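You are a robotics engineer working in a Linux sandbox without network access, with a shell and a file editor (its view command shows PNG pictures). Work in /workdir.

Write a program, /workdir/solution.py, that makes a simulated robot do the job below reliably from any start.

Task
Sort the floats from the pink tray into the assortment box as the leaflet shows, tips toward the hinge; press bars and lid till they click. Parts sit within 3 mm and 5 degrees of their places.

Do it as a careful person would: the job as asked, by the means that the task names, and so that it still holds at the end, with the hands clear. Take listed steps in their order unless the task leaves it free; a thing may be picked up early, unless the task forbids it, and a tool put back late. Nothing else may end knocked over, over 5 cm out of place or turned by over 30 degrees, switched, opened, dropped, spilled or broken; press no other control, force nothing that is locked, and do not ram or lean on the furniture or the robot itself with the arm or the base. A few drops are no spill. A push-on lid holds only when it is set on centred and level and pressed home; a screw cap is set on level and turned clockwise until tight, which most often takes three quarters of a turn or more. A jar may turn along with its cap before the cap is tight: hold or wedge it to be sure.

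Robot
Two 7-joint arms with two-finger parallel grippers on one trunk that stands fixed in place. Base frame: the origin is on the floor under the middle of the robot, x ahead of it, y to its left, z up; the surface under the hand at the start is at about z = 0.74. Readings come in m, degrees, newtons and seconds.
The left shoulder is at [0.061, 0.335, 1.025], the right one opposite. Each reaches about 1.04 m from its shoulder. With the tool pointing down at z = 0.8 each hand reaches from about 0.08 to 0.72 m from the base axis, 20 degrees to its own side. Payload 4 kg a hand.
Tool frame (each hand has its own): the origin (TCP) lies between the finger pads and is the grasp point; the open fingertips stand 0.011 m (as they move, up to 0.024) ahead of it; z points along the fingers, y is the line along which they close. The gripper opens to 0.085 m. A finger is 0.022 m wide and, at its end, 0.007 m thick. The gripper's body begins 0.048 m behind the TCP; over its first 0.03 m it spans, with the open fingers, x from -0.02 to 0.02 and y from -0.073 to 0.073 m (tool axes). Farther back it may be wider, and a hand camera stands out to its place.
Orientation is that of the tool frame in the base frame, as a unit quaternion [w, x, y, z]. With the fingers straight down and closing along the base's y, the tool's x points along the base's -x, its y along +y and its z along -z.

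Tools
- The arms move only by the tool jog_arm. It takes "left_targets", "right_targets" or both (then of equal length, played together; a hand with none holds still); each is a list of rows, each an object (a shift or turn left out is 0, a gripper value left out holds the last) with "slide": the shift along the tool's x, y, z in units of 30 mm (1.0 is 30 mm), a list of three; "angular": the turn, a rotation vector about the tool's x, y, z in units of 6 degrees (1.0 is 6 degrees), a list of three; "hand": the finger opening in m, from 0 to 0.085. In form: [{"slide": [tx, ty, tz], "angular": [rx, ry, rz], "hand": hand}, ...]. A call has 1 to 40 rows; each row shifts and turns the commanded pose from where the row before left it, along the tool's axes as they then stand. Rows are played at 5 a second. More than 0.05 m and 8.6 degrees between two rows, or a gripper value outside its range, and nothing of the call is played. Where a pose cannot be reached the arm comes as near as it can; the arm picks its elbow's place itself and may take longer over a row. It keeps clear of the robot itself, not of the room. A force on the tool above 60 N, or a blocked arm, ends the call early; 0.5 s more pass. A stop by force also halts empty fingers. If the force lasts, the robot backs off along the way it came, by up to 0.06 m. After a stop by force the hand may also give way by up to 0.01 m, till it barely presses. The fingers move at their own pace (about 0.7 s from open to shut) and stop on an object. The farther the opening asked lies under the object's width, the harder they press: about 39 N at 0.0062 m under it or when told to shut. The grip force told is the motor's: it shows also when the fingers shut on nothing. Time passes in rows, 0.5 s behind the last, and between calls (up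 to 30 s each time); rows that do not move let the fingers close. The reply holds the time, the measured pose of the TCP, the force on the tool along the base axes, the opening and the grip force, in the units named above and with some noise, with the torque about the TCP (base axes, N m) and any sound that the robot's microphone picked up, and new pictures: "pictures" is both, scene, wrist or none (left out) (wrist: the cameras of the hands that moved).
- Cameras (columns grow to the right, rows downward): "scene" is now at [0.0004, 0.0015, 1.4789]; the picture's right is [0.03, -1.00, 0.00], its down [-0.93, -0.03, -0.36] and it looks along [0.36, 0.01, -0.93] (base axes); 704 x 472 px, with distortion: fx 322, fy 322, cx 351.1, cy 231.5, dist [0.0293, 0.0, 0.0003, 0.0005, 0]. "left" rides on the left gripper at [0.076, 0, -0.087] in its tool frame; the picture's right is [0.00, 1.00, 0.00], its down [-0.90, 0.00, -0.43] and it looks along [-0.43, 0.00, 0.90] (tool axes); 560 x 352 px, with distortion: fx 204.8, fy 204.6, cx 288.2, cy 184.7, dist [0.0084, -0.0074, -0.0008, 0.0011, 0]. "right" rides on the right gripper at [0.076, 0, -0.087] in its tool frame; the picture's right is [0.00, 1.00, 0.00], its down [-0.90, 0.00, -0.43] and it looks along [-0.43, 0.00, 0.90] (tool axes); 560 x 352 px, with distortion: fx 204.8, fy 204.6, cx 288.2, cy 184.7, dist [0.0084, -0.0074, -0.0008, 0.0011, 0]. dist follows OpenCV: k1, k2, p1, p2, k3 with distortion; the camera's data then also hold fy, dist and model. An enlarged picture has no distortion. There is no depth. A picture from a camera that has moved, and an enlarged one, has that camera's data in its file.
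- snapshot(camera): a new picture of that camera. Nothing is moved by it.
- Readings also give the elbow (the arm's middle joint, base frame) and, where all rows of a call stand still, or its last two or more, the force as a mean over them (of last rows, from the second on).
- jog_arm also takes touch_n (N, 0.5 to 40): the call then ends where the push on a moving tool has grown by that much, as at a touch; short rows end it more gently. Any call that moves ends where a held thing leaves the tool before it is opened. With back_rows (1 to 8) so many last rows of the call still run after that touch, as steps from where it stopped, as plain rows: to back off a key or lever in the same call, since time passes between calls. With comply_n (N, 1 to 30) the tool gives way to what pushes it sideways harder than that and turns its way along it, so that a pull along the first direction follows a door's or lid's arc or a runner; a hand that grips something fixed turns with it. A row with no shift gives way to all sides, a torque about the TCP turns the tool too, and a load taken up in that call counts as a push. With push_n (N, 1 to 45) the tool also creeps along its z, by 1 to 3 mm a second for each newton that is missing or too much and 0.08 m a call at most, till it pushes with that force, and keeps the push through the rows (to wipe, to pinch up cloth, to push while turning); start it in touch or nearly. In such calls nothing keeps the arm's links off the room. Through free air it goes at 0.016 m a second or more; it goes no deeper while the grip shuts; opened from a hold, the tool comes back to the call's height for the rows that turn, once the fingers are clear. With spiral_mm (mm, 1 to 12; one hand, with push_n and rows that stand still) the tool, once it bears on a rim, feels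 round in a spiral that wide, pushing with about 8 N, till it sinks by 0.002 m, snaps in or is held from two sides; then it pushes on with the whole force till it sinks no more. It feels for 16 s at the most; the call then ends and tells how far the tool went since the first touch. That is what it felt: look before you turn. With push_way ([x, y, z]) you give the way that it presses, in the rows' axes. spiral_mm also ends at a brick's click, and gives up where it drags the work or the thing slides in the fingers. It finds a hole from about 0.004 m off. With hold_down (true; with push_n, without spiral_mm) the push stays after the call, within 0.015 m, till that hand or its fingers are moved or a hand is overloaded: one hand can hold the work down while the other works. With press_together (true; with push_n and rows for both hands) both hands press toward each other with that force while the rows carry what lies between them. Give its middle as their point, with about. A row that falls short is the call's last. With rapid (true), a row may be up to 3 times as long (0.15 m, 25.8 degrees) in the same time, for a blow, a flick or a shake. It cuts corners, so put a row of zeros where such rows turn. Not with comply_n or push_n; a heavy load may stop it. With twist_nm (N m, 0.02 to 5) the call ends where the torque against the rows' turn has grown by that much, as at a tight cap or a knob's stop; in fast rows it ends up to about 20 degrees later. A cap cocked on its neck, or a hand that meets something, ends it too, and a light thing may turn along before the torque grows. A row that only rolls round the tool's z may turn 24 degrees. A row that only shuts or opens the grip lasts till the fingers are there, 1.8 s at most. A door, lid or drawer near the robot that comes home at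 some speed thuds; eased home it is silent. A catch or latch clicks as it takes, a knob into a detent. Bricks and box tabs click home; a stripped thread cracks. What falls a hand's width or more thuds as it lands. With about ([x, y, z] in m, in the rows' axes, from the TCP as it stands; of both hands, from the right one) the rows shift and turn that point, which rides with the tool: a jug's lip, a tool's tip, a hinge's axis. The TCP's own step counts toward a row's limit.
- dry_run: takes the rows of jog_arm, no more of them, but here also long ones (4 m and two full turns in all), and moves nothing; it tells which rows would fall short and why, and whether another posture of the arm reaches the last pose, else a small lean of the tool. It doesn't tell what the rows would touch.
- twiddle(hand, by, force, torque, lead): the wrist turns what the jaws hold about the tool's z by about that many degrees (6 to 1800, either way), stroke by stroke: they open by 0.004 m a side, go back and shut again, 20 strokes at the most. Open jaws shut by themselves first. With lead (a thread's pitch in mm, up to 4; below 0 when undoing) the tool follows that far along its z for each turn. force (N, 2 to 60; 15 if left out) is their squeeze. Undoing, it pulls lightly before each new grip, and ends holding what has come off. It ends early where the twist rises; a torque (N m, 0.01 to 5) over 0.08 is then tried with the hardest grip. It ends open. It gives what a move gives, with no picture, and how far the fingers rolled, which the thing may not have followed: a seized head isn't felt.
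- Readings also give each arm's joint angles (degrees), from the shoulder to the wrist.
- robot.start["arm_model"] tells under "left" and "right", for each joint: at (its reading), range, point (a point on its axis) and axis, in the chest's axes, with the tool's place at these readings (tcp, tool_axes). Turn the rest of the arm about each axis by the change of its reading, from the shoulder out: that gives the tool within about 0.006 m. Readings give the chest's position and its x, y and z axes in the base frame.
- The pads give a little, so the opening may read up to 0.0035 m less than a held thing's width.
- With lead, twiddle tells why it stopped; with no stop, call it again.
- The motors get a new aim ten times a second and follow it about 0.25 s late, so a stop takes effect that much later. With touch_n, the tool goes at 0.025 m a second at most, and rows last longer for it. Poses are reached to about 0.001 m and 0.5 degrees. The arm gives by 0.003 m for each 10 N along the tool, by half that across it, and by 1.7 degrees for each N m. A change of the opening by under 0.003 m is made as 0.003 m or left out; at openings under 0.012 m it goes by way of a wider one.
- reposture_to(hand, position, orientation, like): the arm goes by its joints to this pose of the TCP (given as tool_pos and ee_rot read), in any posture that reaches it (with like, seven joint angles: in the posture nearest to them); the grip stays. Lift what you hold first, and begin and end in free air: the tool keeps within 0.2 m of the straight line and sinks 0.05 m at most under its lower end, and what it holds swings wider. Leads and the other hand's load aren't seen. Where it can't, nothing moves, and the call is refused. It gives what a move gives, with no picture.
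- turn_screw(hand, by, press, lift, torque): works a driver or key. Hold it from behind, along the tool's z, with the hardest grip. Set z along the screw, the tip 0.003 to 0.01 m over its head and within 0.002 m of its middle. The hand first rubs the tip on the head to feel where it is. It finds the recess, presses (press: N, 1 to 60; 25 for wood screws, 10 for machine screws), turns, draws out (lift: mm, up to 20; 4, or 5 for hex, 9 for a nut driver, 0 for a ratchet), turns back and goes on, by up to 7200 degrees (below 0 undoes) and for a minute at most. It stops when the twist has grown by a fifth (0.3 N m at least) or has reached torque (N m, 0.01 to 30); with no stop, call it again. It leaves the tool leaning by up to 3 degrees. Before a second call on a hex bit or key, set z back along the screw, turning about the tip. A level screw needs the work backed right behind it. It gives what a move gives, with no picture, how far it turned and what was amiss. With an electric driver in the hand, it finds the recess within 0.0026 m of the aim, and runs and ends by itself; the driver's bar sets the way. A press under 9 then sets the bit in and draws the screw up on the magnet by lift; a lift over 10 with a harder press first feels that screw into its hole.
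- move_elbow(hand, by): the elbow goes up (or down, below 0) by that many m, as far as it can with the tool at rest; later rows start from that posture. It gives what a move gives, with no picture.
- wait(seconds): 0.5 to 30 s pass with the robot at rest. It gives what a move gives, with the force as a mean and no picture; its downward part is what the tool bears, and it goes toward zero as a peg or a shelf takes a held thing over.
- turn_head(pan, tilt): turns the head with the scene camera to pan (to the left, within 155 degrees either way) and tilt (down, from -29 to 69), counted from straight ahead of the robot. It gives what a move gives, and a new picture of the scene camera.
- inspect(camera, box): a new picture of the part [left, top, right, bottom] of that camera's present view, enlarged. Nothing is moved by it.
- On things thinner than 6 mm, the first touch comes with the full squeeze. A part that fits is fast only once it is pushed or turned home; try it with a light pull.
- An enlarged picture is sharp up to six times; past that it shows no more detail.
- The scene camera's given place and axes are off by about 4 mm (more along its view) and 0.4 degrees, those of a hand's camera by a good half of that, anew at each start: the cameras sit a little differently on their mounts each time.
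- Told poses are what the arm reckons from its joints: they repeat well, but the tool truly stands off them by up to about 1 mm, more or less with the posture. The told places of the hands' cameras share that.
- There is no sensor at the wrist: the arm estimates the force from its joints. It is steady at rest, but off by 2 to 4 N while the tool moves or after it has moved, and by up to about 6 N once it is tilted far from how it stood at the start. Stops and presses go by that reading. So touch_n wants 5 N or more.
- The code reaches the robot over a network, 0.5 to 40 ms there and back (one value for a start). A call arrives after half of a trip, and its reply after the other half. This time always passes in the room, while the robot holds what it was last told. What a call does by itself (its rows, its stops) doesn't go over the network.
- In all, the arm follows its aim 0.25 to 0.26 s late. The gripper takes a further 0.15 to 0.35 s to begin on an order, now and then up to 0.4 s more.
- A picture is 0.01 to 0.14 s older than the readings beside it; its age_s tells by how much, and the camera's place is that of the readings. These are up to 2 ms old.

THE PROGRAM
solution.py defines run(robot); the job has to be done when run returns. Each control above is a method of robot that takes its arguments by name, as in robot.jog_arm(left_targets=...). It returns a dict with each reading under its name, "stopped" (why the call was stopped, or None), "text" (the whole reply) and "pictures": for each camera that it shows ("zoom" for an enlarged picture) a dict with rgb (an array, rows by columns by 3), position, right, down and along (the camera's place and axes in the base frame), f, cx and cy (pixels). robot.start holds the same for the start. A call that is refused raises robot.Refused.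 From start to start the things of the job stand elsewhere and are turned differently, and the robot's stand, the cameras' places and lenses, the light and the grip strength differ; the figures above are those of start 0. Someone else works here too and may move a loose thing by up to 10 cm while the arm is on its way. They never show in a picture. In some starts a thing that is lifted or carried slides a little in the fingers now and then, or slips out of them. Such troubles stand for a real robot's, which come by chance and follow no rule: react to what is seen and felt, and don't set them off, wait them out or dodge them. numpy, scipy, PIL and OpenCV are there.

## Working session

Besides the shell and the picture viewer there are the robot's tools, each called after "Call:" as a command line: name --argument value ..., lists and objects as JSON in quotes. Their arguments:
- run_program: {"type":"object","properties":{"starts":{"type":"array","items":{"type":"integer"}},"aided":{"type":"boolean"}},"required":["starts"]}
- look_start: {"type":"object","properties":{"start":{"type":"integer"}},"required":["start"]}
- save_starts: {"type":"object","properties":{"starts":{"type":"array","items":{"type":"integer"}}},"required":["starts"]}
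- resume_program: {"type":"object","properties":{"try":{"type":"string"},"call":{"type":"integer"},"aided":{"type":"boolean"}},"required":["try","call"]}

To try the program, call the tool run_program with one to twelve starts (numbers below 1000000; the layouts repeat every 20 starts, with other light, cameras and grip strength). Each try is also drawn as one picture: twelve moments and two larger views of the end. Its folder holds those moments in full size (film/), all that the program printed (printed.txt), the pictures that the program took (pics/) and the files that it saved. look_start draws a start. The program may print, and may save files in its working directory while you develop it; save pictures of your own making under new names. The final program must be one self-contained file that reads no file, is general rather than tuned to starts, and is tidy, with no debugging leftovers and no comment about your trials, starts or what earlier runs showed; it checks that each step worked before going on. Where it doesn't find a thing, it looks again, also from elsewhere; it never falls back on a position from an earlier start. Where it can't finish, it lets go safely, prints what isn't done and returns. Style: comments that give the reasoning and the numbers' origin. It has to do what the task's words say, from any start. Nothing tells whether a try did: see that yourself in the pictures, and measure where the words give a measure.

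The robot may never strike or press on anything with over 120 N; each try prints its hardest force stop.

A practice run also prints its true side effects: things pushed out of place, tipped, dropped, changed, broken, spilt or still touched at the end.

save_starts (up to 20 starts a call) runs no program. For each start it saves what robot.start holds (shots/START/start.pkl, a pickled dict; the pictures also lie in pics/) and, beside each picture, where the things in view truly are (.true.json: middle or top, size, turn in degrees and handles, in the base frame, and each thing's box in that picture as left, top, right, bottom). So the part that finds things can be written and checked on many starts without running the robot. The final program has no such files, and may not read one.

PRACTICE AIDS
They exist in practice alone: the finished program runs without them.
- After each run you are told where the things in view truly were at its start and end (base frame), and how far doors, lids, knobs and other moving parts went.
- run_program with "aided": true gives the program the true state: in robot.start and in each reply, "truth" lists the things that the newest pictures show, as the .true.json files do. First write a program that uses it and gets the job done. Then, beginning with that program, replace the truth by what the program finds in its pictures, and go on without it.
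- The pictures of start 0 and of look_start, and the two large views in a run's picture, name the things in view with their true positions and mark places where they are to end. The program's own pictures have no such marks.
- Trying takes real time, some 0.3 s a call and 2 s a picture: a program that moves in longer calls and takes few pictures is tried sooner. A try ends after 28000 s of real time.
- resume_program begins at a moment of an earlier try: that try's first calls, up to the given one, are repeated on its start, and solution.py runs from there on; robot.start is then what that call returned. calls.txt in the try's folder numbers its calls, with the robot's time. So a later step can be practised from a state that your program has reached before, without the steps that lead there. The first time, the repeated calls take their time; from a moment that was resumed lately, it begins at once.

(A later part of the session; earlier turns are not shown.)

```bash
cd /workdir && cat src/50_arm.py dev/hook.py dev/ecommon.py dev/u.py dev/sh.py
```

```text
# ---------------------------------------------------------------- arms

class Trouble(Exception):
    """A step went wrong in a way that a fresh look and another attempt may mend."""


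HIGH = TABLE + 0.22  # fingers and load pass over the open lid, whose edge stands 0.165 m high
# The hand camera's nominal place in the tool frame.
MOUNT = Pose(np.array([75.75, 0, -87]) * MM, rot([-19.99, -19.99, 88.36]))


class Arm:
    """One arm: absolute moves on top of jog_arm's relative rows, reach tests and its camera."""

    def __init__(self, robot, side):
        self.robot, self.side, self.reply = robot, side, robot.start
        model = robot.start["arm_model"][side]
        chest = Pose(robot.start["chest position"], np.array(robot.start["chest axes"]).T)
        self.zero, self.limits = np.array(model["at"]), np.array(model["range"])
        self.pivots, self.axes = chest(model["point"]), np.array(model["axis"]) @ chest.R.T
        self.home = chest @ Pose(model["tcp"], np.array(model["tool_axes"]).T)
        self.lens = View(robot.start["pictures"][side])
        self.mount = MOUNT

    def read(self, name):
        return np.array(self.reply[f"{self.side}_{name}"], float)

    @property
    def pose(self):
        return Pose(self.read("tool_pos"), Rotation.from_quat(np.roll(self.read("ee_rot"), -1)).as_matrix())

    @property
    def width(self):
        return float(self.read("width"))

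    def forward(self, joints):
        """Tool pose and Jacobian at these joint readings."""
        link, pivots, axes = Pose(), [], []
        for pivot, axis, turn in zip(self.pivots, self.axes, joints - self.zero):
            pivots.append(link(pivot))
            axes.append(link.R @ axis)
            R = rot(axis * turn)
            link = link @ Pose(pivot - R @ pivot, R)
        tool = link @ self.home
        return tool, np.vstack([np.cross(axes, tool.p - np.array(pivots)).T, np.array(axes).T])

    def posture(self, pose):
        """Joint angles that reach pose with the elbow straight up (third joint at 0), or None."""
        wrist = pose(self.home.inv()(self.pivots[5]))
        joints = np.array([heading(wrist - self.pivots[0]) * self.axes[0, 2], 40, 0, 80, 0, 60, 0.])
        tool, jacobian = self.forward(joints)
        turn = tool.R.T @ pose.R
        joints[6] = heading([turn[0, 0] + turn[1, 1], turn[1, 0] - turn[0, 1]]) * (jacobian[3:, 6] @ tool.R[:, 2])
        for _ in range(30):
            tool, jacobian = self.forward(joints)
            error = np.r_[pose.p - tool.p, np.radians(rotvec(pose.R @ tool.R.T))]
            if np.abs(error).max() < 0.5 * MM:
                return wrap(joints)
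            jacobian[:, 2] = 0
            step = np.degrees(np.linalg.solve(jacobian.T @ jacobian + 1e-4 * np.eye(7), jacobian.T @ error))
            joints += step * min(1, 25 / np.abs(step).max())
        return None

    def slack(self, pose):
        """Degrees left to the nearest joint limit at pose; negative if out of reach.

        The last joint is left out: a small swing of the elbow bridges the 10 degrees it lacks.
        """
        joints = self.posture(pose)
        if joints is None:
            return -90
        return np.minimum(joints - self.limits[:, 0], self.limits[:, 1] - joints)[:6].min()

    def spin_to(self, start, goal):
        """The turn about the vertical from start to goal that keeps the last joint off its stops."""
        turn = goal.R @ start.R.T
        short = heading([turn[0, 0] + turn[1, 1], turn[1, 0] - turn[0, 1]])
        here, there = self.posture(start), self.posture(goal)
        if there is None:
            return short
        actual = self.read("joint angles")
        here = actual if here is None else here
        now = actual[6] + wrap(here[6] - actual[6])
        swing = (there[0] - here[0]) * self.axes[0, 2]
        sign = -np.sign(self.axes[6] @ self.home.R[:, 2])

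        def cost(spin):
            guess = now + sign * (spin - swing)
            return max(abs(guess + wrap(there[6] - guess)), 182) + abs(spin) / 1000

        return min((short, short - 360, short + 360), key=cost)

    @staticmethod
    def line(start, goal, step=0.04, spin=None):
        """Poses on the way from start to goal, at most step and 7.5 degrees apart (a row allows 8.6)."""
        spin = spin or 0
        rest = rotvec(start.R.T @ rot(-spin * Z) @ goal.R)
        count = int(max(norm(goal.p - start.p) / step, (abs(spin) + norm(rest)) / 7.5)) + 1
        return [Pose(start.p + t * (goal.p - start.p), rot(t * spin * Z) @ start.R @ rot(t * rest))
                for t in np.linspace(0, 1, count + 1)[1:]]

    def jog(self, rows, **options):
        self.reply = self.robot.jog_arm(**{f"{self.side}_targets": rows}, **options)
        return self.reply["stopped"]

    def follow(self, poses, opening=None, **options):
        """Plays the poses as rows from the measured pose; returns why that was stopped, or None."""
        for first in range(0, len(poses), 40):
            way = [self.pose] + poses[first:first + 40]
            steps = [a.inv() @ b for a, b in zip(way, way[1:])]
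            rows = [{"slide": (s.p / 0.03).tolist(), "angular": (rotvec(s.R) / 6).tolist()} for s in steps]
            if opening is not None:
                rows[0]["hand"] = float(opening)
            stopped = self.jog(rows, **options)
            if stopped:
                return stopped
        return None

    def move(self, goal, step=0.04, **options):
        return self.follow(self.line(self.pose, goal, step), **options)

    def travel(self, goal, opening=None):
        """Up to the travel height, across, and down to goal."""
        start = self.pose.at_height(max(self.pose.p[2], HIGH))
        end = goal.at_height(max(goal.p[2], HIGH))
        way = self.line(self.pose, start) + self.line(start, end, spin=self.spin_to(start, end))
        stopped = self.follow(way + self.line(end, goal, 0.03) + [goal], opening)
        if stopped:
            raise Trouble(f"the {self.side} arm was stopped on its way: {stopped}")

    def grip(self, opening):
        self.jog([{"hand": float(opening)}])
        return self.width

    def rest(self):
        """Stands still for a moment, so that a picture (up to 0.14 s old) matches the readings."""
        self.jog([{}])

    def look(self, points):
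        """An enlarged picture of the points by this hand's camera; its tool is the tool's pose then."""
        window = self.lens.window(points, self.pose @ self.mount)
        view = View(self.robot.inspect(camera=self.side, box=window)["pictures"]["zoom"])
        # The picture's axes are told more finely than the tool's quaternion.
        view.tool = Pose(self.pose.p, view.pose.R @ MOUNT.R.T)
        view.pose = view.tool @ self.mount
        return view

    def calibrate(self):
        """Finds how the camera really sits on its mount, from the outline of the wide open fingers."""
        view = self.look(self.pose(corners(0.014, 0.056, (-0.03, 0.014))))
        edges = joined([segment(np.array(a) * MM + y * Y, np.array(b) * MM + y * Y, outward, 0.5 * MM)
                        for y in (-self.width / 2, self.width / 2)
                        for a, b, outward in (((-11.5, 0, -24), (-11.5, 0, 9.9), -X), ((-8.5, 0, 12.9), (8, 0, 12.9), Z))])
        seen, share = fit_outline([view], view.tool, lambda *_: [(edges, darkness)],
                                  (3, 3, 3, 0.3, 0.3, 0.3), (5, 3, 1.5, 0.7, 0.4))
        if share > 0.8:
            self.mount = seen.inv() @ view.pose
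        return share > 0.8


import pickle as _pk
_n=[0]
def dump(name,view,**kw):
    _n[0]+=1
    d=dict(rgb=view.rgb.astype(np.uint8),told=(view.pose.p,view.pose.R),pose=(view.pose.p,view.pose.R),focal=view.focal,centre=view.centre)
    if hasattr(view,'tool'): kw['tool']=view.tool
    for k,v in kw.items(): d[k]=('P',v.p,v.R) if isinstance(v,Pose) else v
    _pk.dump(d,open(name+'.pkl','wb'))
np.set_printoptions(suppress=True,precision=2,linewidth=170)
def P(p): return '(%s|%s)'%(' '.join('%.1f'%v for v in p.p/MM),' '.join('%.1f'%v for v in rotvec(p.R)))
_jog=Arm.jog
def _j(self,rows,**o):
    s=_jog(self,rows,**o); r=self.reply
    extra={k:v for k,v in r.items() if not k.startswith(('left','right','chest','head')) and k not in('t','text','pictures','truth','stopped')}
    print('   jog',self.side[0],len(rows),o,'t%.0f'%r['t'],self.pose.p/MM,'w%.1f'%(self.width/MM),'g',self.read('finger_force'),'F',self.read('contact_force'),(s or '').replace('the force on the tool changed by as much as was asked; the commanded pose now lies on the row\'s line, as far along as the tool got','touch'),extra or '')
    return s
Arm.jog=_j

def setup(robot):
    L,R=Arm(robot,'left'),Arm(robot,'right')
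    for a,s in ((L,1),(R,-1)):
        a.travel(level([0.33,s*0.46,1.08],-s*120)@Pose(R=DOWN))
    r=robot.turn_head(pan=0,tilt=60)
    return L,R,r['truth'],View(r['pictures']['scene'])
def scene(robot,sc,pts,name):
    r=robot.inspect(camera='scene',box=sc.window(pts,sc.pose)); v=View(r['pictures']['zoom']); dump(name,v,truth=r.get('truth')); return v
def mbox(a,box,name):
    v=a.look(box(corners(0.1,0.09)))
    p,s=fit_outline([v],box,lambda *_:[(LABEL_EDGES,colourfulness)],[5,5,2,.2,.2,2],[4,2,1,.5])
    print('box',name,P(p),'%.2f'%s); dump(name,v,box=p); return p
import sys;sys.tracebacklimit=-3 if 0 else 3
import sys,pickle,glob,re,time
sys.path.insert(0,'/workdir/dev')
from lib import *
np.set_printoptions(suppress=True,precision=2,linewidth=170)
def load(f):
    d=pickle.load(open(f,'rb')); v=View.__new__(View)
    v.rgb=d.pop('rgb').astype(np.float32); v.told=Pose(*d.pop('told')); v.pose=Pose(*d.pop('pose')); v.size=np.array(v.rgb.shape[1::-1])
    for k,x in d.items(): setattr(v,k,Pose(*x[1:]) if isinstance(x,tuple) and len(x)==3 and isinstance(x[0],str) and x[0]=='P' else x)
    if '/007_' in f:
        v.centre=v.centre-0.5
        if hasattr(v,'tool'):
            v.mount=Pose(np.array([75.75,0,-87])*MM,rot([-19.99,-19.99,88.36])); v.tool=Pose(v.tool.p,v.told.R@v.mount.R.T); v.told=v.pose=v.tool@v.mount
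    return v
def num(f): return int(re.search(r'start(\d+)',f).group(1))
def files(p): return sorted(glob.glob('/workdir/runs/'+p),key=lambda f:(num(f),f))
def sheet(ims,cols,sc=1,out='a',names=None):
    ims=[np.clip(i,0,255).astype(np.uint8) for i in ims]; ims=[np.dstack([i]*3) if i.ndim==2 else i for i in ims]
    h=max(i.shape[0] for i in ims);w=max(i.shape[1] for i in ims);o=[]
    for n,i in enumerate(ims):
        c=np.zeros((h,w,3),np.uint8);c[:i.shape[0],:i.shape[1]]=i
        c=cv2.resize(c,None,fx=sc,fy=sc,interpolation=cv2.INTER_CUBIC if sc>1 else cv2.INTER_AREA)
        if names: cv2.putText(c,str(names[n]),(3,13),0,0.5,(0,255,255),1)
        o.append(c)
    while len(o)%cols:o.append(o[0]*0)
    cv2.imwrite('/workdir/pics/%s.png'%out,np.vstack([np.hstack(o[r:r+cols]) for r in range(0,len(o),cols)])[...,::-1])
def draw(im,v,pts,col=(0,255,0),closed=True,dots=False):
    q=np.round(np.clip(v.project(pts),-5000,5000)*16).astype(np.int32)
    if dots:
        for a in q: cv2.circle(im,tuple(int(k) for k in a),12,col,-1,cv2.LINE_AA,4)
    else: cv2.polylines(im,[q],closed,col,1,cv2.LINE_AA,4)
from u import *
# sh.py run cols scale names...
fs=[f for n in sys.argv[4:] for f in files(sys.argv[1]+'/'+n+'.pkl')]
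sheet([load(f).rgb for f in fs],int(sys.argv[2]),float(sys.argv[3]),'a',['%d %s'%(num(f),f.split('/')[-1][:-4]) for f in fs])
```

```bash
cd /workdir && cat dev/e1.py dev/e2.py dev/e3.py dev/e4.py
```

```text
def setup(robot):
    L,R=Arm(robot,'left'),Arm(robot,'right')
    for a,s in ((L,1),(R,-1)):
        a.travel(level([0.33,s*0.46,1.08],-s*120)@Pose(R=DOWN))
    r=robot.turn_head(pan=0,tilt=60)
    return L,R,r['truth'],View(r['pictures']['scene'])
def scene(robot,sc,pts,name):
    r=robot.inspect(camera='scene',box=sc.window(pts,sc.pose)); v=View(r['pictures']['zoom']); dump(name,v,truth=r.get('truth')); return v
def mbox(a,box,name):
    v=a.look(box(corners(0.1,0.09)))
    p,s=fit_outline([v],box,lambda *_:[(LABEL_EDGES,colourfulness)],[5,5,2,.2,.2,2],[4,2,1,.5])
    print('box',name,P(p),'%.2f'%s); dump(name,v,box=p); return p
def divider(robot,R,sc,D,g,box,yaw,off):
    n=D.name[0]
    g=level(g.p,wrap(g.yaw,180)+180)
    R.travel(g@Pose([-0.05,-0.05,0.17],DOWN)); v=R.look(g(corners(D.half[0]+.02,.02,(-.015,.015))))
    p,s=fit_outline([v],g,D.outlines,[6,6,2,1,.3,2],[12,6,3,1.5,.7]); print('div',P(p),s); dump(n+'0',v,fit=p)
    G=Pose([off,0,0.0135+0.011],DOWN)
    p=level(p.p,p.yaw)
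    R.follow(R.line(R.aim,(p@G).moved(.04*Z)),opening=0.02); R.rest()
    v2=R.look(p(corners(D.half[0]+.02,.02,(-.015,.015))))
    q,s=fit_outline([v,v2],p,D.outlines,[6,6,2,1,.3,2],[3,1.5,.7]); print('div',P(q),s); dump(n+'1',v2,fit=q)
    p=level(q.p,q.yaw)
    R.move(p@G,0.005,touch_n=8); R.grip(0)
    held=R.pose.inv()@p
    R.move(R.aim.moved(.03*Z),0.006)
    goal=box@level([0,0,.0135],yaw)
    R.travel((goal@held.inv()).at_height(HIGH))
    box=mbox(R,box,n+'box')
    v=R.look((R.pose@held)(corners(D.half[0]+.01,.01,(-.015,.015))))
    q,s=fit_outline([v],v.tool@held,D.outlines,[3,.5,.3,.1,.3,.5],[4,2,1,.5]); h2=v.tool.inv()@q; print('held',P(held),P(h2),s); dump(n+'2',v,fit=q)
    goal=level(box.p,box.yaw)@level([0,0,.0135],yaw)@h2.inv()
    R.move(goal.moved(.04*Z)); R.rest()
    dump(n+'3',R.look(box(corners(.12,.09,(0,.04)))))
    R.move(goal.moved(-.002*Z),0.002,touch_n=8); print('off',P(goal.inv()@R.pose)); print(R.reply['text'])
    dump(n+'4',R.look(box(corners(.12,.09,(0,.04)))))
    R.follow([R.aim]*8,push_n=15); print('off',P(goal.inv()@R.pose))
    R.grip(0.012); R.move(R.aim.moved(.03*Z),0.01); R.travel(R.aim.at_height(HIGH))
    box=mbox(R,box,n+'5'); scene(robot,sc,box(corners(.13,.1,(0,.04))),n+'6')
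    return box
def run(robot):
    L,R,truth,sc=setup(robot); tr={t['name']:t for t in truth}
    box=level([*tr['assortment box']['centre'][:2],FLOOR],tr['assortment box']['yaw'])
    v=scene(robot,sc,np.array([.48,-.3,TABLE])+corners(.28,.26),'s')
    R.travel(box@level([0,0,.22],-90)@Pose(R=DOWN)); print(R.calibrate(),P(MOUNT.inv()@R.mount))
    box=mbox(R,box,'box0')
    for D,yaw,off in ((LONG,0 if abs(wrap(box.yaw+90))<45 else 180,.03),(SHORT,-90,.02)):
        g=D.spot(v,np.array([.45,-.3,.761]),(.35,.35))[0]
        R.grip(.085)
        box=divider(robot,R,sc,D,g,box,yaw,off)
    print(' '*2500)

FY=[37.6,37.6,-45.1,-44.8]
def doflt(robot,L,kind,g,box,slot,n):
    i=FLOATS.index(kind)
    G=lambda p: level(p(kind.belly*X),p.yaw+180)@Pose([0,0,.024-.0035],DOWN)
    L.travel(G(g)@Pose([-.035,0,-.06]),opening=.085)
    v=L.look(g(corners(.05,.03)))
    fl=find_floats(v,np.array([*g.p[:2],.744]),(.06,.06))
    k,p,s=min(fl,key=lambda f:norm(f[1].p-g.p)); print('float',k.name,P(p),s); dump(n+'0',v,fit=p)
    L.move(G(p).moved(.025*Z),0.02,opening=2*kind.radius+.012)
    L.move(G(p),.005,touch_n=8); print('off',P(G(p).inv()@L.pose))
    L.grip(2*kind.radius-.003)
    held=L.pose.inv()@p; held.p[1]=0
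    L.move(L.pose.moved(.03*Z),.01)
    seat=kind.lying(level([SECTIONS[i][0]+slot*.031,(FY[i]+.8)*MM,0],90),0)
    L.travel((box@seat@held.inv()).at_height(HIGH-.04))
    box=mbox(L,box,n+'box')
    v=L.look((L.pose@held)(corners(kind.half[0]+.01,.02)))
    q,s=kind.fit([v],v.tool@held,(2,.1,.5,0,1,1)); h2=v.tool.inv()@q; print('held',P(held),P(h2),s); dump(n+'1',v,fit=q,held=held)
    goal=level(box.p,box.yaw)@seat@h2.inv()
    L.move(goal.moved(.04*Z),.03); L.move(goal.moved(.018*Z),.005,touch_n=8); print('off',P(goal.inv()@L.pose))
    L.move(goal,.003,touch_n=6); print('off',P(goal.inv()@L.pose))
    L.grip(2*kind.radius+.003); dump(n+'2',L.look(goal(corners(.05,.05,(.02,)))))
    L.move(L.pose.moved(.03*Z),.008); L.move(L.pose@Pose([-.05,0,-.06])); L.rest()
    v=L.look((box@seat)(corners(.05,.05))); q,s=kind.fit([v],box@seat,(2,2,0,0,0,4)); print('placed',P((box@seat).inv()@q),s); dump(n+'3',v,fit=q)
    return box
def dobar(robot,R,g,box,i,n,err=(0,0)):
    g=level(g.p,wrap(g.yaw,180)+180)
    G=Pose([0,0,.024-.002],DOWN)
    R.travel(g@G@Pose([-.04,0.02,-.09]),opening=.05)
    v=R.look(g(corners(.065,.02)))
    p,s=fit_outline([v],g,BAR.outlines,[6,6,4,1,5,4],[12,6,3,1.5,.7]); print('bar',P(p),s); dump(n+'0',v,fit=p)
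    p=level(p.p,p.yaw)
    R.move((p@G).moved(.025*Z),.02,opening=.026); R.move(p@G,.005,touch_n=8); R.grip(0.005)
    held=R.pose.inv()@p; held.p[1]=0
    R.move(R.pose.moved(.03*Z),.01)
    seat=level(SECTIONS[i]+np.array([0,17.8,19])*MM,0 if abs(wrap(box.yaw+90))<45 else 180)
    R.travel((box@seat@held.inv()).at_height(HIGH-.04)); box=mbox(R,box,n+'box')
    v=R.look((R.pose@held)(corners(.055,.015)))
    q,s=fit_outline([v],v.tool@held,BAR.outlines,[2,.5,1,.3,1,1],[3,1.5,.7,.4]); h2=v.tool.inv()@q; print('held',P(held),P(h2),s); dump(n+'1',v,fit=q,held=held)
    goal=level(box.p,box.yaw)@Pose([err[0]*MM,err[1]*MM,0])@seat@h2.inv()
    R.move(goal.moved(.04*Z),.03); R.move(goal.moved(.016*Z),.005,touch_n=8); print('off',P(goal.inv()@R.pose))
    R.move(goal.moved(-.002*Z),.002,touch_n=6); print('off',P(goal.inv()@R.pose)); dump(n+'2',R.look(goal(np.array([.04,0,.025])+corners(.02,.02))))
    for f in (10,20,35):
        R.jog([{}]*6,push_n=f); print('off',f,P(goal.inv()@R.pose),R.reply['text'].split('head pan')[1][20:])
    dump(n+'3',R.look(goal(np.array([.04,0,.025])+corners(.02,.02))))
    R.grip(.017); R.move(goal.moved(.015*Z),.005); R.grip(0)
    R.move(goal,.002,touch_n=6); print('top',P(goal.inv()@R.pose))
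    R.jog([{}]*8,push_n=45); print('top',P(goal.inv()@R.pose),R.reply['text'].split('head pan')[1][20:])
    R.move(R.pose.moved(.03*Z),.01)
    return box
def lidpose(box,ang): return box@Pose([0,.0905,.032],rot(-ang*X))
def cage(box,ang,side,lean,rad=.13,depth=0):
    z=box.R@np.array([-side*np.sin(np.radians(lean)),0,-np.cos(np.radians(lean))]); lid=lidpose(box,ang); r=-lid.R[:,1]
    y=unit(np.cross(z,r)); return Pose(lid([side*.118,-rad,0])+depth*z,np.c_[np.cross(y,z),y,z])
def run(robot):
    L,R,truth,sc=setup(robot); tr={t['name']:t for t in truth}
    box=level([*tr['assortment box']['centre'][:2],FLOOR],tr['assortment box']['yaw'])
    v=scene(robot,sc,np.array([.48,-.3,TABLE])+corners(.28,.26),'s')
    L.travel(box@level([0,0,.22],-90)@Pose(R=DOWN)); print(L.calibrate(),P(MOUNT.inv()@L.mount))
    box=mbox(L,box,'box0')
    for i in (0,3) if box.p[0]<.385 else (1,2):
        for slot,t in enumerate([t for t in truth if t['name']=='big '+FLOATS[i].name]):
            box=doflt(robot,L,FLOATS[i],level(t['centre'],t['yaw']),box,slot-1,'f%d%d'%(i,slot))
    L.travel(level([0.33,0.46,1.08],-120)@Pose(R=DOWN))
    R.travel(box@level([0,0,.22],-90)@Pose(R=DOWN)); print(R.calibrate(),P(MOUNT.inv()@R.mount))
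    box=mbox(R,box,'box1')
    b=[fit_outline([v],g,BAR.outlines,[6,4,3,.1,3,4],[7,4,2,1]) for g in BAR.spot(v,np.array([.45,-.35,.752]),(.35,.35))]
    b=sorted([p for p,s in b if s>.6],key=lambda p:abs(wrap(p.yaw,180)))
    for g,i,err in zip(b,(0,3,1),((0,0),(0,1),(1.5,0))): box=dobar(robot,R,g,box,i,'b%d'%i,err)
    box=level(box.p,box.yaw); pts=box(corners(.14,.22,(0,.2)))
    R.travel(cage(box,135,1,50,depth=-.04),opening=.05); print(R.slack(R.pose)); R.move(cage(box,135,1,50),.005,touch_n=8)
    scene(robot,sc,pts,'d0')
    R.follow([cage(box,a,1,50) for a in range(131,99,-4)]); scene(robot,sc,pts,'d1')
    R.grip(.085); robot.wait(seconds=2); scene(robot,sc,pts,'d2'); R.grip(.05)
    R.follow([cage(box,a,1,50) for a in range(99,50,-4)]); scene(robot,sc,pts,'d3')
    R.follow([cage(box,a,1,50) for a in range(47,22,-4)]); scene(robot,sc,pts,'d4')
    R.move(R.pose@Pose([0,0,-.05]),.005); print(R.reply['text'].split('head pan')[1][20:])
    g=box@level([0,-.078,.034+.024],0)@Pose(R=DOWN)
    R.travel(g.moved(.09*Z),opening=0); scene(robot,sc,pts,'d5')
    R.move(g.moved(-.005*Z),.004,touch_n=6); print('lid',P(g.inv()@R.pose))
    for f in (8,14,20,30,45):
        R.jog([{}]*6,push_n=f); print('lid',f,P(g.inv()@R.pose),R.reply['text'].split('head pan')[1][20:])
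    R.travel(level([0.33,-0.46,1.08],120)@Pose(R=DOWN)); scene(robot,sc,box(corners(.13,.1,(0,.04))),'d6')
    print(' '*2500)

def run(robot):
    L,R,truth,sc=setup(robot); tr={t['name']:t for t in truth}
    fl=np.array([t['centre'] for t in truth if 'float' in t['name']]); c=(fl.max(0)+fl.min(0))/2
    if abs(tr['assortment box']['yaw'])<45:
        pts=c+corners(.25,.3)
        scene(robot,sc,pts,'t0')
        g=level([c[0],c[1]+.103,.744+.015+.004],90)@Pose(R=DOWN)
        L.travel(g.moved(.04*Z),opening=.075); dump('t1',L.look(g(corners(.06,.08,(.02,)))))
        L.move(g.moved(-.004*Z),.003,touch_n=6); dump('t2',L.look(g(corners(.06,.08,(.02,)))))
        L.move(L.pose.moved(.1*Y),.006,push_n=8)
        L.travel(level([0.33,0.46,1.08],90)@Pose(R=DOWN)); scene(robot,sc,pts,'t3')
    else:
        rng=np.random.default_rng(0); E=[]
        aim=R.pose
        def go(goal,step,extra=0,**o):
            nonlocal aim
            way=[aim]+R.line(aim,goal,step)+[goal]*extra; aim=goal
            st=[a.inv()@b for a,b in zip(way,way[1:])]
            _jog(R,[{"slide": (s.p / 0.03).tolist(), "angular": (rotvec(s.R) / 6).tolist()} for s in st],**o)
            return np.r_[(R.pose.p-goal.p)/MM,rotvec(R.pose.R@goal.R.T)]
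        for k in range(24):
            g=level([rng.uniform(.3,.5),rng.uniform(-.1,.1),.93],180)@Pose(R=DOWN)
            E.append([go(g.moved(.1*Z),.04,1),go(g.moved(.04*Z),.03),go(g.moved(.016*Z),.005),go(g,.002),go(g,.002)])
        np.save('E.npy',E)
    print(' '*2500)

def run(robot):
    L,R,truth,sc=setup(robot); tr={t['name']:t for t in truth}
    print(R.calibrate(),P(MOUNT.inv()@R.mount)); print(L.calibrate(),P(MOUNT.inv()@L.mount))
    for a,name,up,op,cl in ((R,'keeper bar',.022,.03,0),(R,'long divider',.0245,.02,0),(R,'short divider',.0245,.02,0),(L,'big wooden float',.0205,.03,.012)):
        t=tr[name]; g=level(t['centre'],t['yaw']+180)@Pose([.025 if 'div' in name else 0,0,up],DOWN); n=name[0]
        if a is L: R.travel(level([0.33,-0.46,1.08],120)@Pose(R=DOWN))
        a.travel(g.moved(.15*Z),opening=.085); print(a.calibrate(),P(MOUNT.inv()@a.mount))
        a.move(g.moved(.03*Z),opening=op); a.move(g,.005); a.grip(cl); g=a.pose; print(name,t,P(g))
        dump(n+'0',a.look(a.pose(corners(.06,.02,(.02,)))))
        a.move(g.moved(.04*Z),.01); a.rest()
        dump(n+'1',a.look(a.pose(corners(.06,.02,(.02,)))))
        s=unit(np.array([.3,0,-.38])); z=np.cross(Y,s); z*=-np.sign(z[2])
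        a.travel(Pose([.3,0,1.1],np.c_[np.cross(s,z),s,z])); a.rest()
        v=scene(robot,sc,a.pose(corners(.058,.001,(.0,.04))),n+'2'); dump(n+'2',v,tool=a.pose)
        if 'div' in name: v=scene(robot,sc,a.pose(np.array([.06,0,0])+corners(.058,.001,(.0,.04))),n+'3')
        a.travel(g.moved(.05*Z)); a.move(g.moved(.03*Z),.005); a.move(g,.003,touch_n=6); a.grip(op); a.move(g.moved(.04*Z),.01)
    print(' '*2500)
```

View /workdir/start0/pics/000_scene.png

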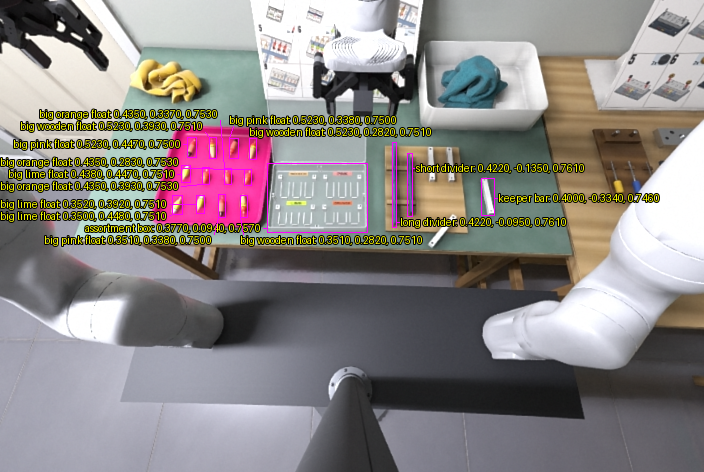

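```bash
cd /workdir/dev && ls ../runs/007_start15 ../runs/010_start3 ../runs/009_start2 && python3 sh.py '007_start*' 4 0.62 scene0
```

```text
../runs/007_start15:
calls.txt
div.pkl
film
film.png
leftcal0.pkl
pics
printed.txt
rack.pkl
rightcal0.pkl
scene0.pkl
scene1.pkl
scene2.pkl
solution.py
tray.pkl
tray0.pkl
tray1.pkl
tray2.pkl
tray3.pkl

../runs/009_start2:
box0.pkl
calls.txt
film
film.png
l0.pkl
l1.pkl
l2.pkl
l3.pkl
l4.pkl
l5.pkl
l6.pkl
lbox.pkl
pics
printed.txt
s.pkl
s0.pkl
s1.pkl
s2.pkl
s3.pkl
s4.pkl
s5.pkl
s6.pkl
sbox.pkl
solution.py

../runs/010_start3:
b00.pkl
b01.pkl
b02.pkl
b03.pkl
b0box.pkl
b10.pkl
b11.pkl
b12.pkl
b13.pkl
b1box.pkl
b30.pkl
b31.pkl
b32.pkl
b33.pkl
b3box.pkl
box0.pkl
box1.pkl
calls.txt
d0.pkl
d1.pkl
d2.pkl
d3.pkl
d4.pkl
d5.pkl
d6.pkl
f100.pkl
f101.pkl
f102.pkl
f103.pkl
f10box.pkl
f110.pkl
f111.pkl
f112.pkl
f113.pkl
f11box.pkl
f120.pkl
f121.pkl
f122.pkl
f123.pkl
f12box.pkl
f200.pkl
f201.pkl
f202.pkl
f203.pkl
f20box.pkl
f210.pkl
f211.pkl
f212.pkl
f213.pkl
f21box.pkl
f220.pkl
f221.pkl
f222.pkl
f223.pkl
f22box.pkl
film
film.png
pics
printed.txt
s.pkl
solution.py
```

View /workdir/pics/a.png

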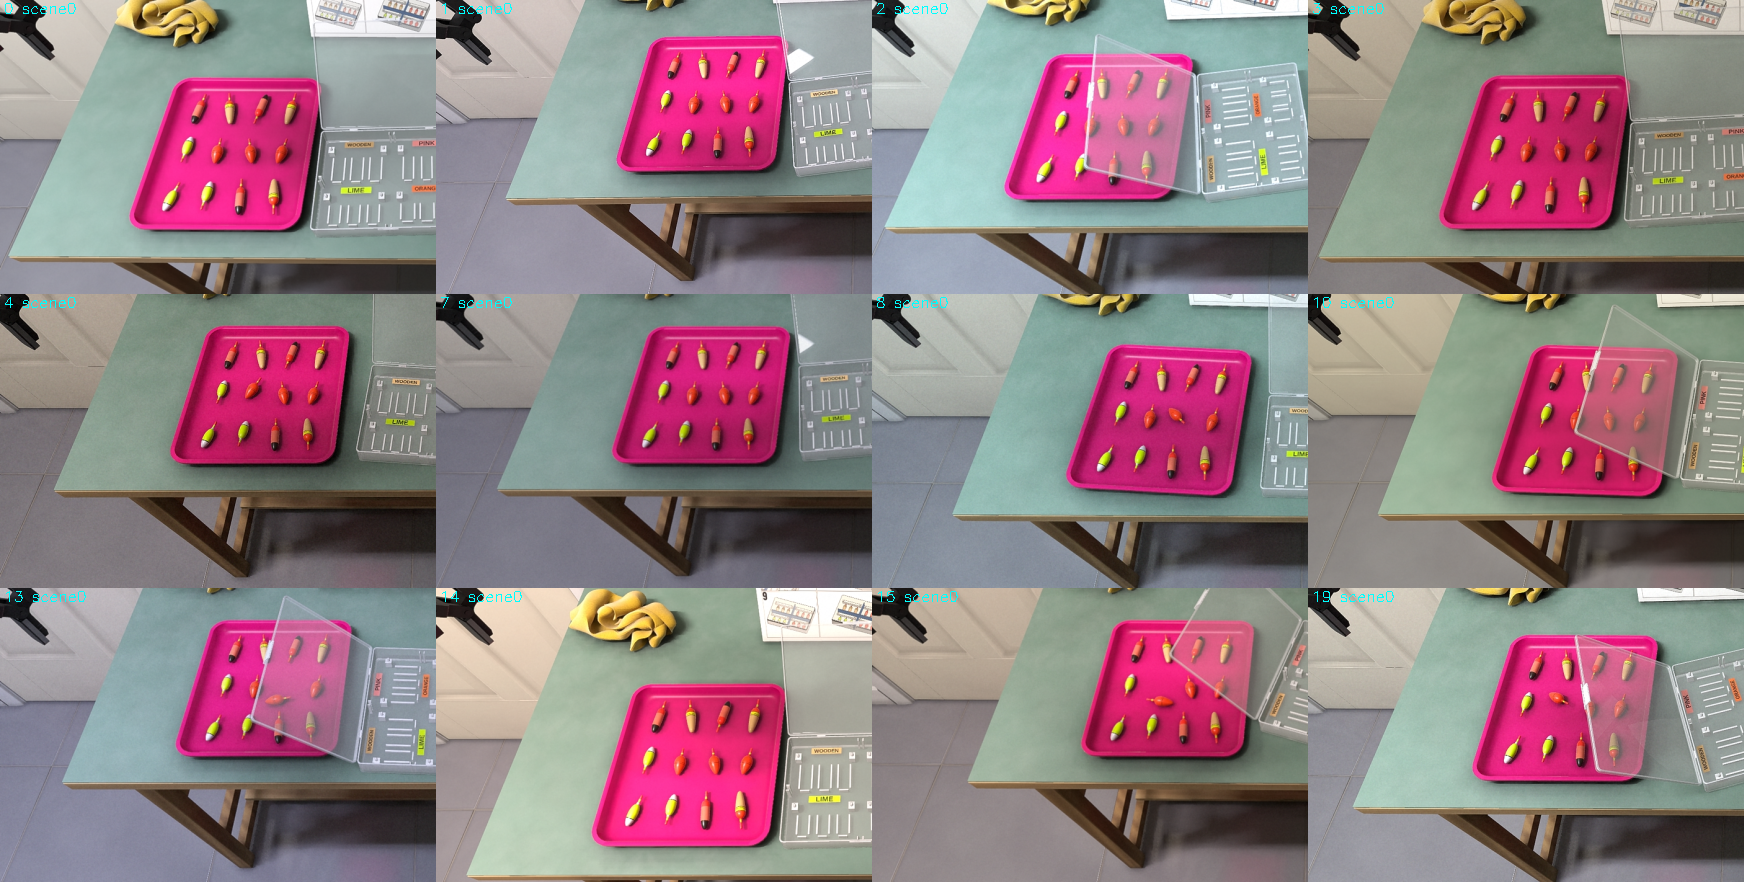

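```bash
cd /workdir/dev && python3 sh.py '007_start*' 4 0.62 scene2
```

```text
(no output)
```

View /workdir/pics/a.png

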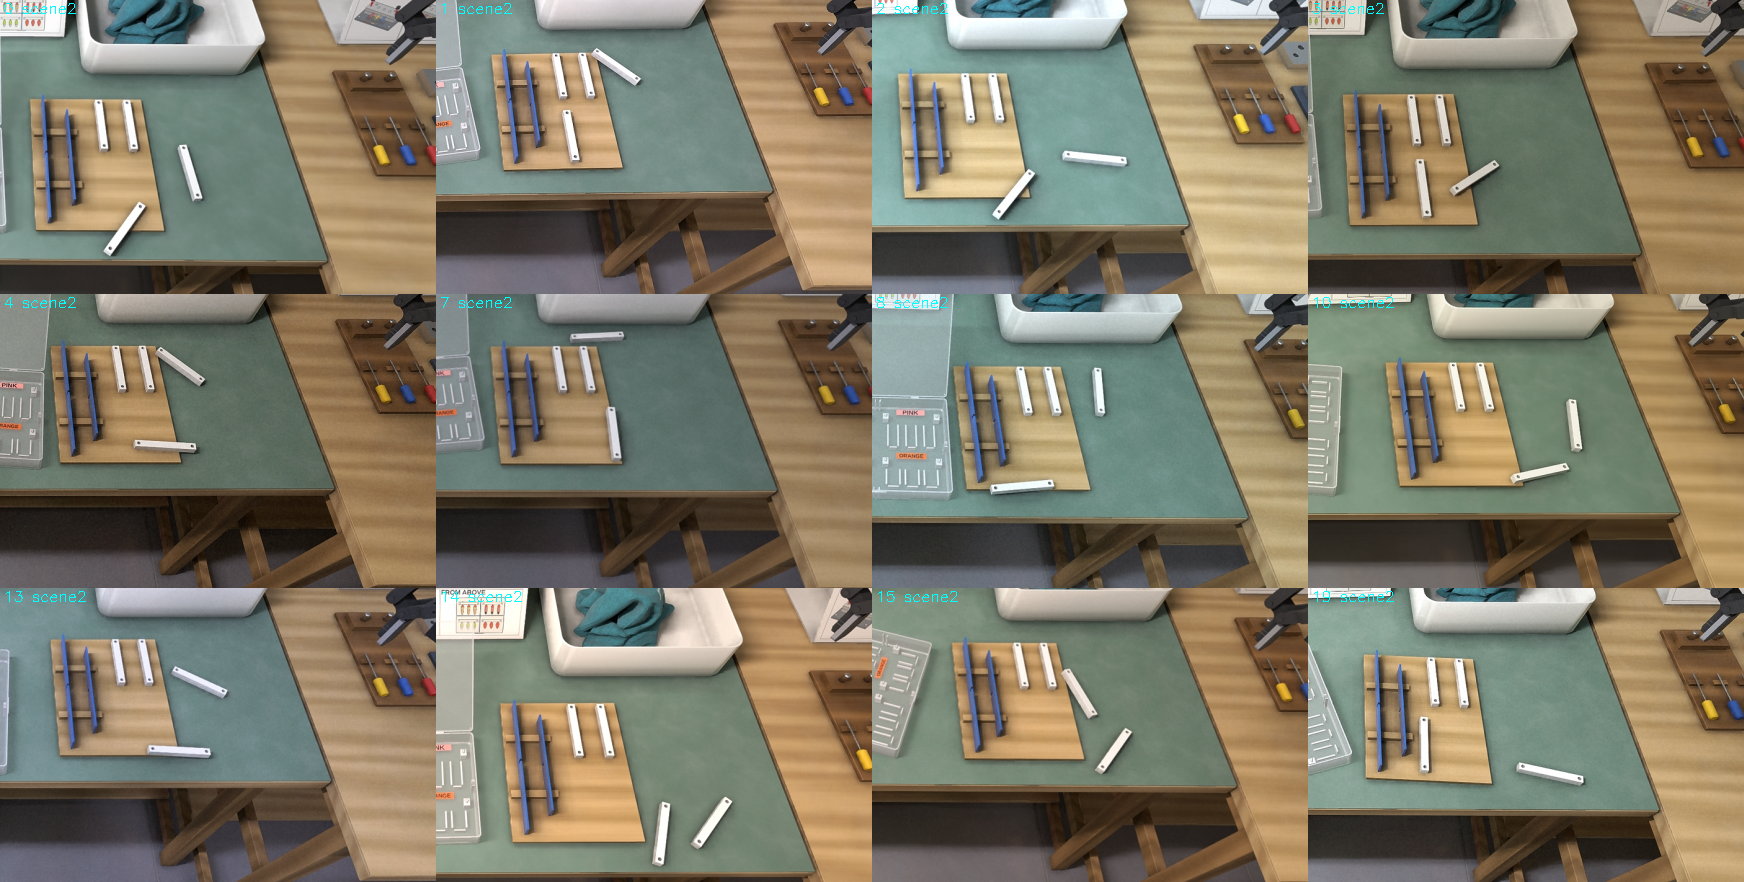

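```bash
cd /workdir/dev && python3 sh.py '010_start3' 3 1 box0 f121 f123 box1 b1box b11 && cp ../pics/a.png ../pics/b.png && python3 sh.py '009_start2' 3 1 l0 l1 l2 l3 s3 s5
```

```text
(no output)
```

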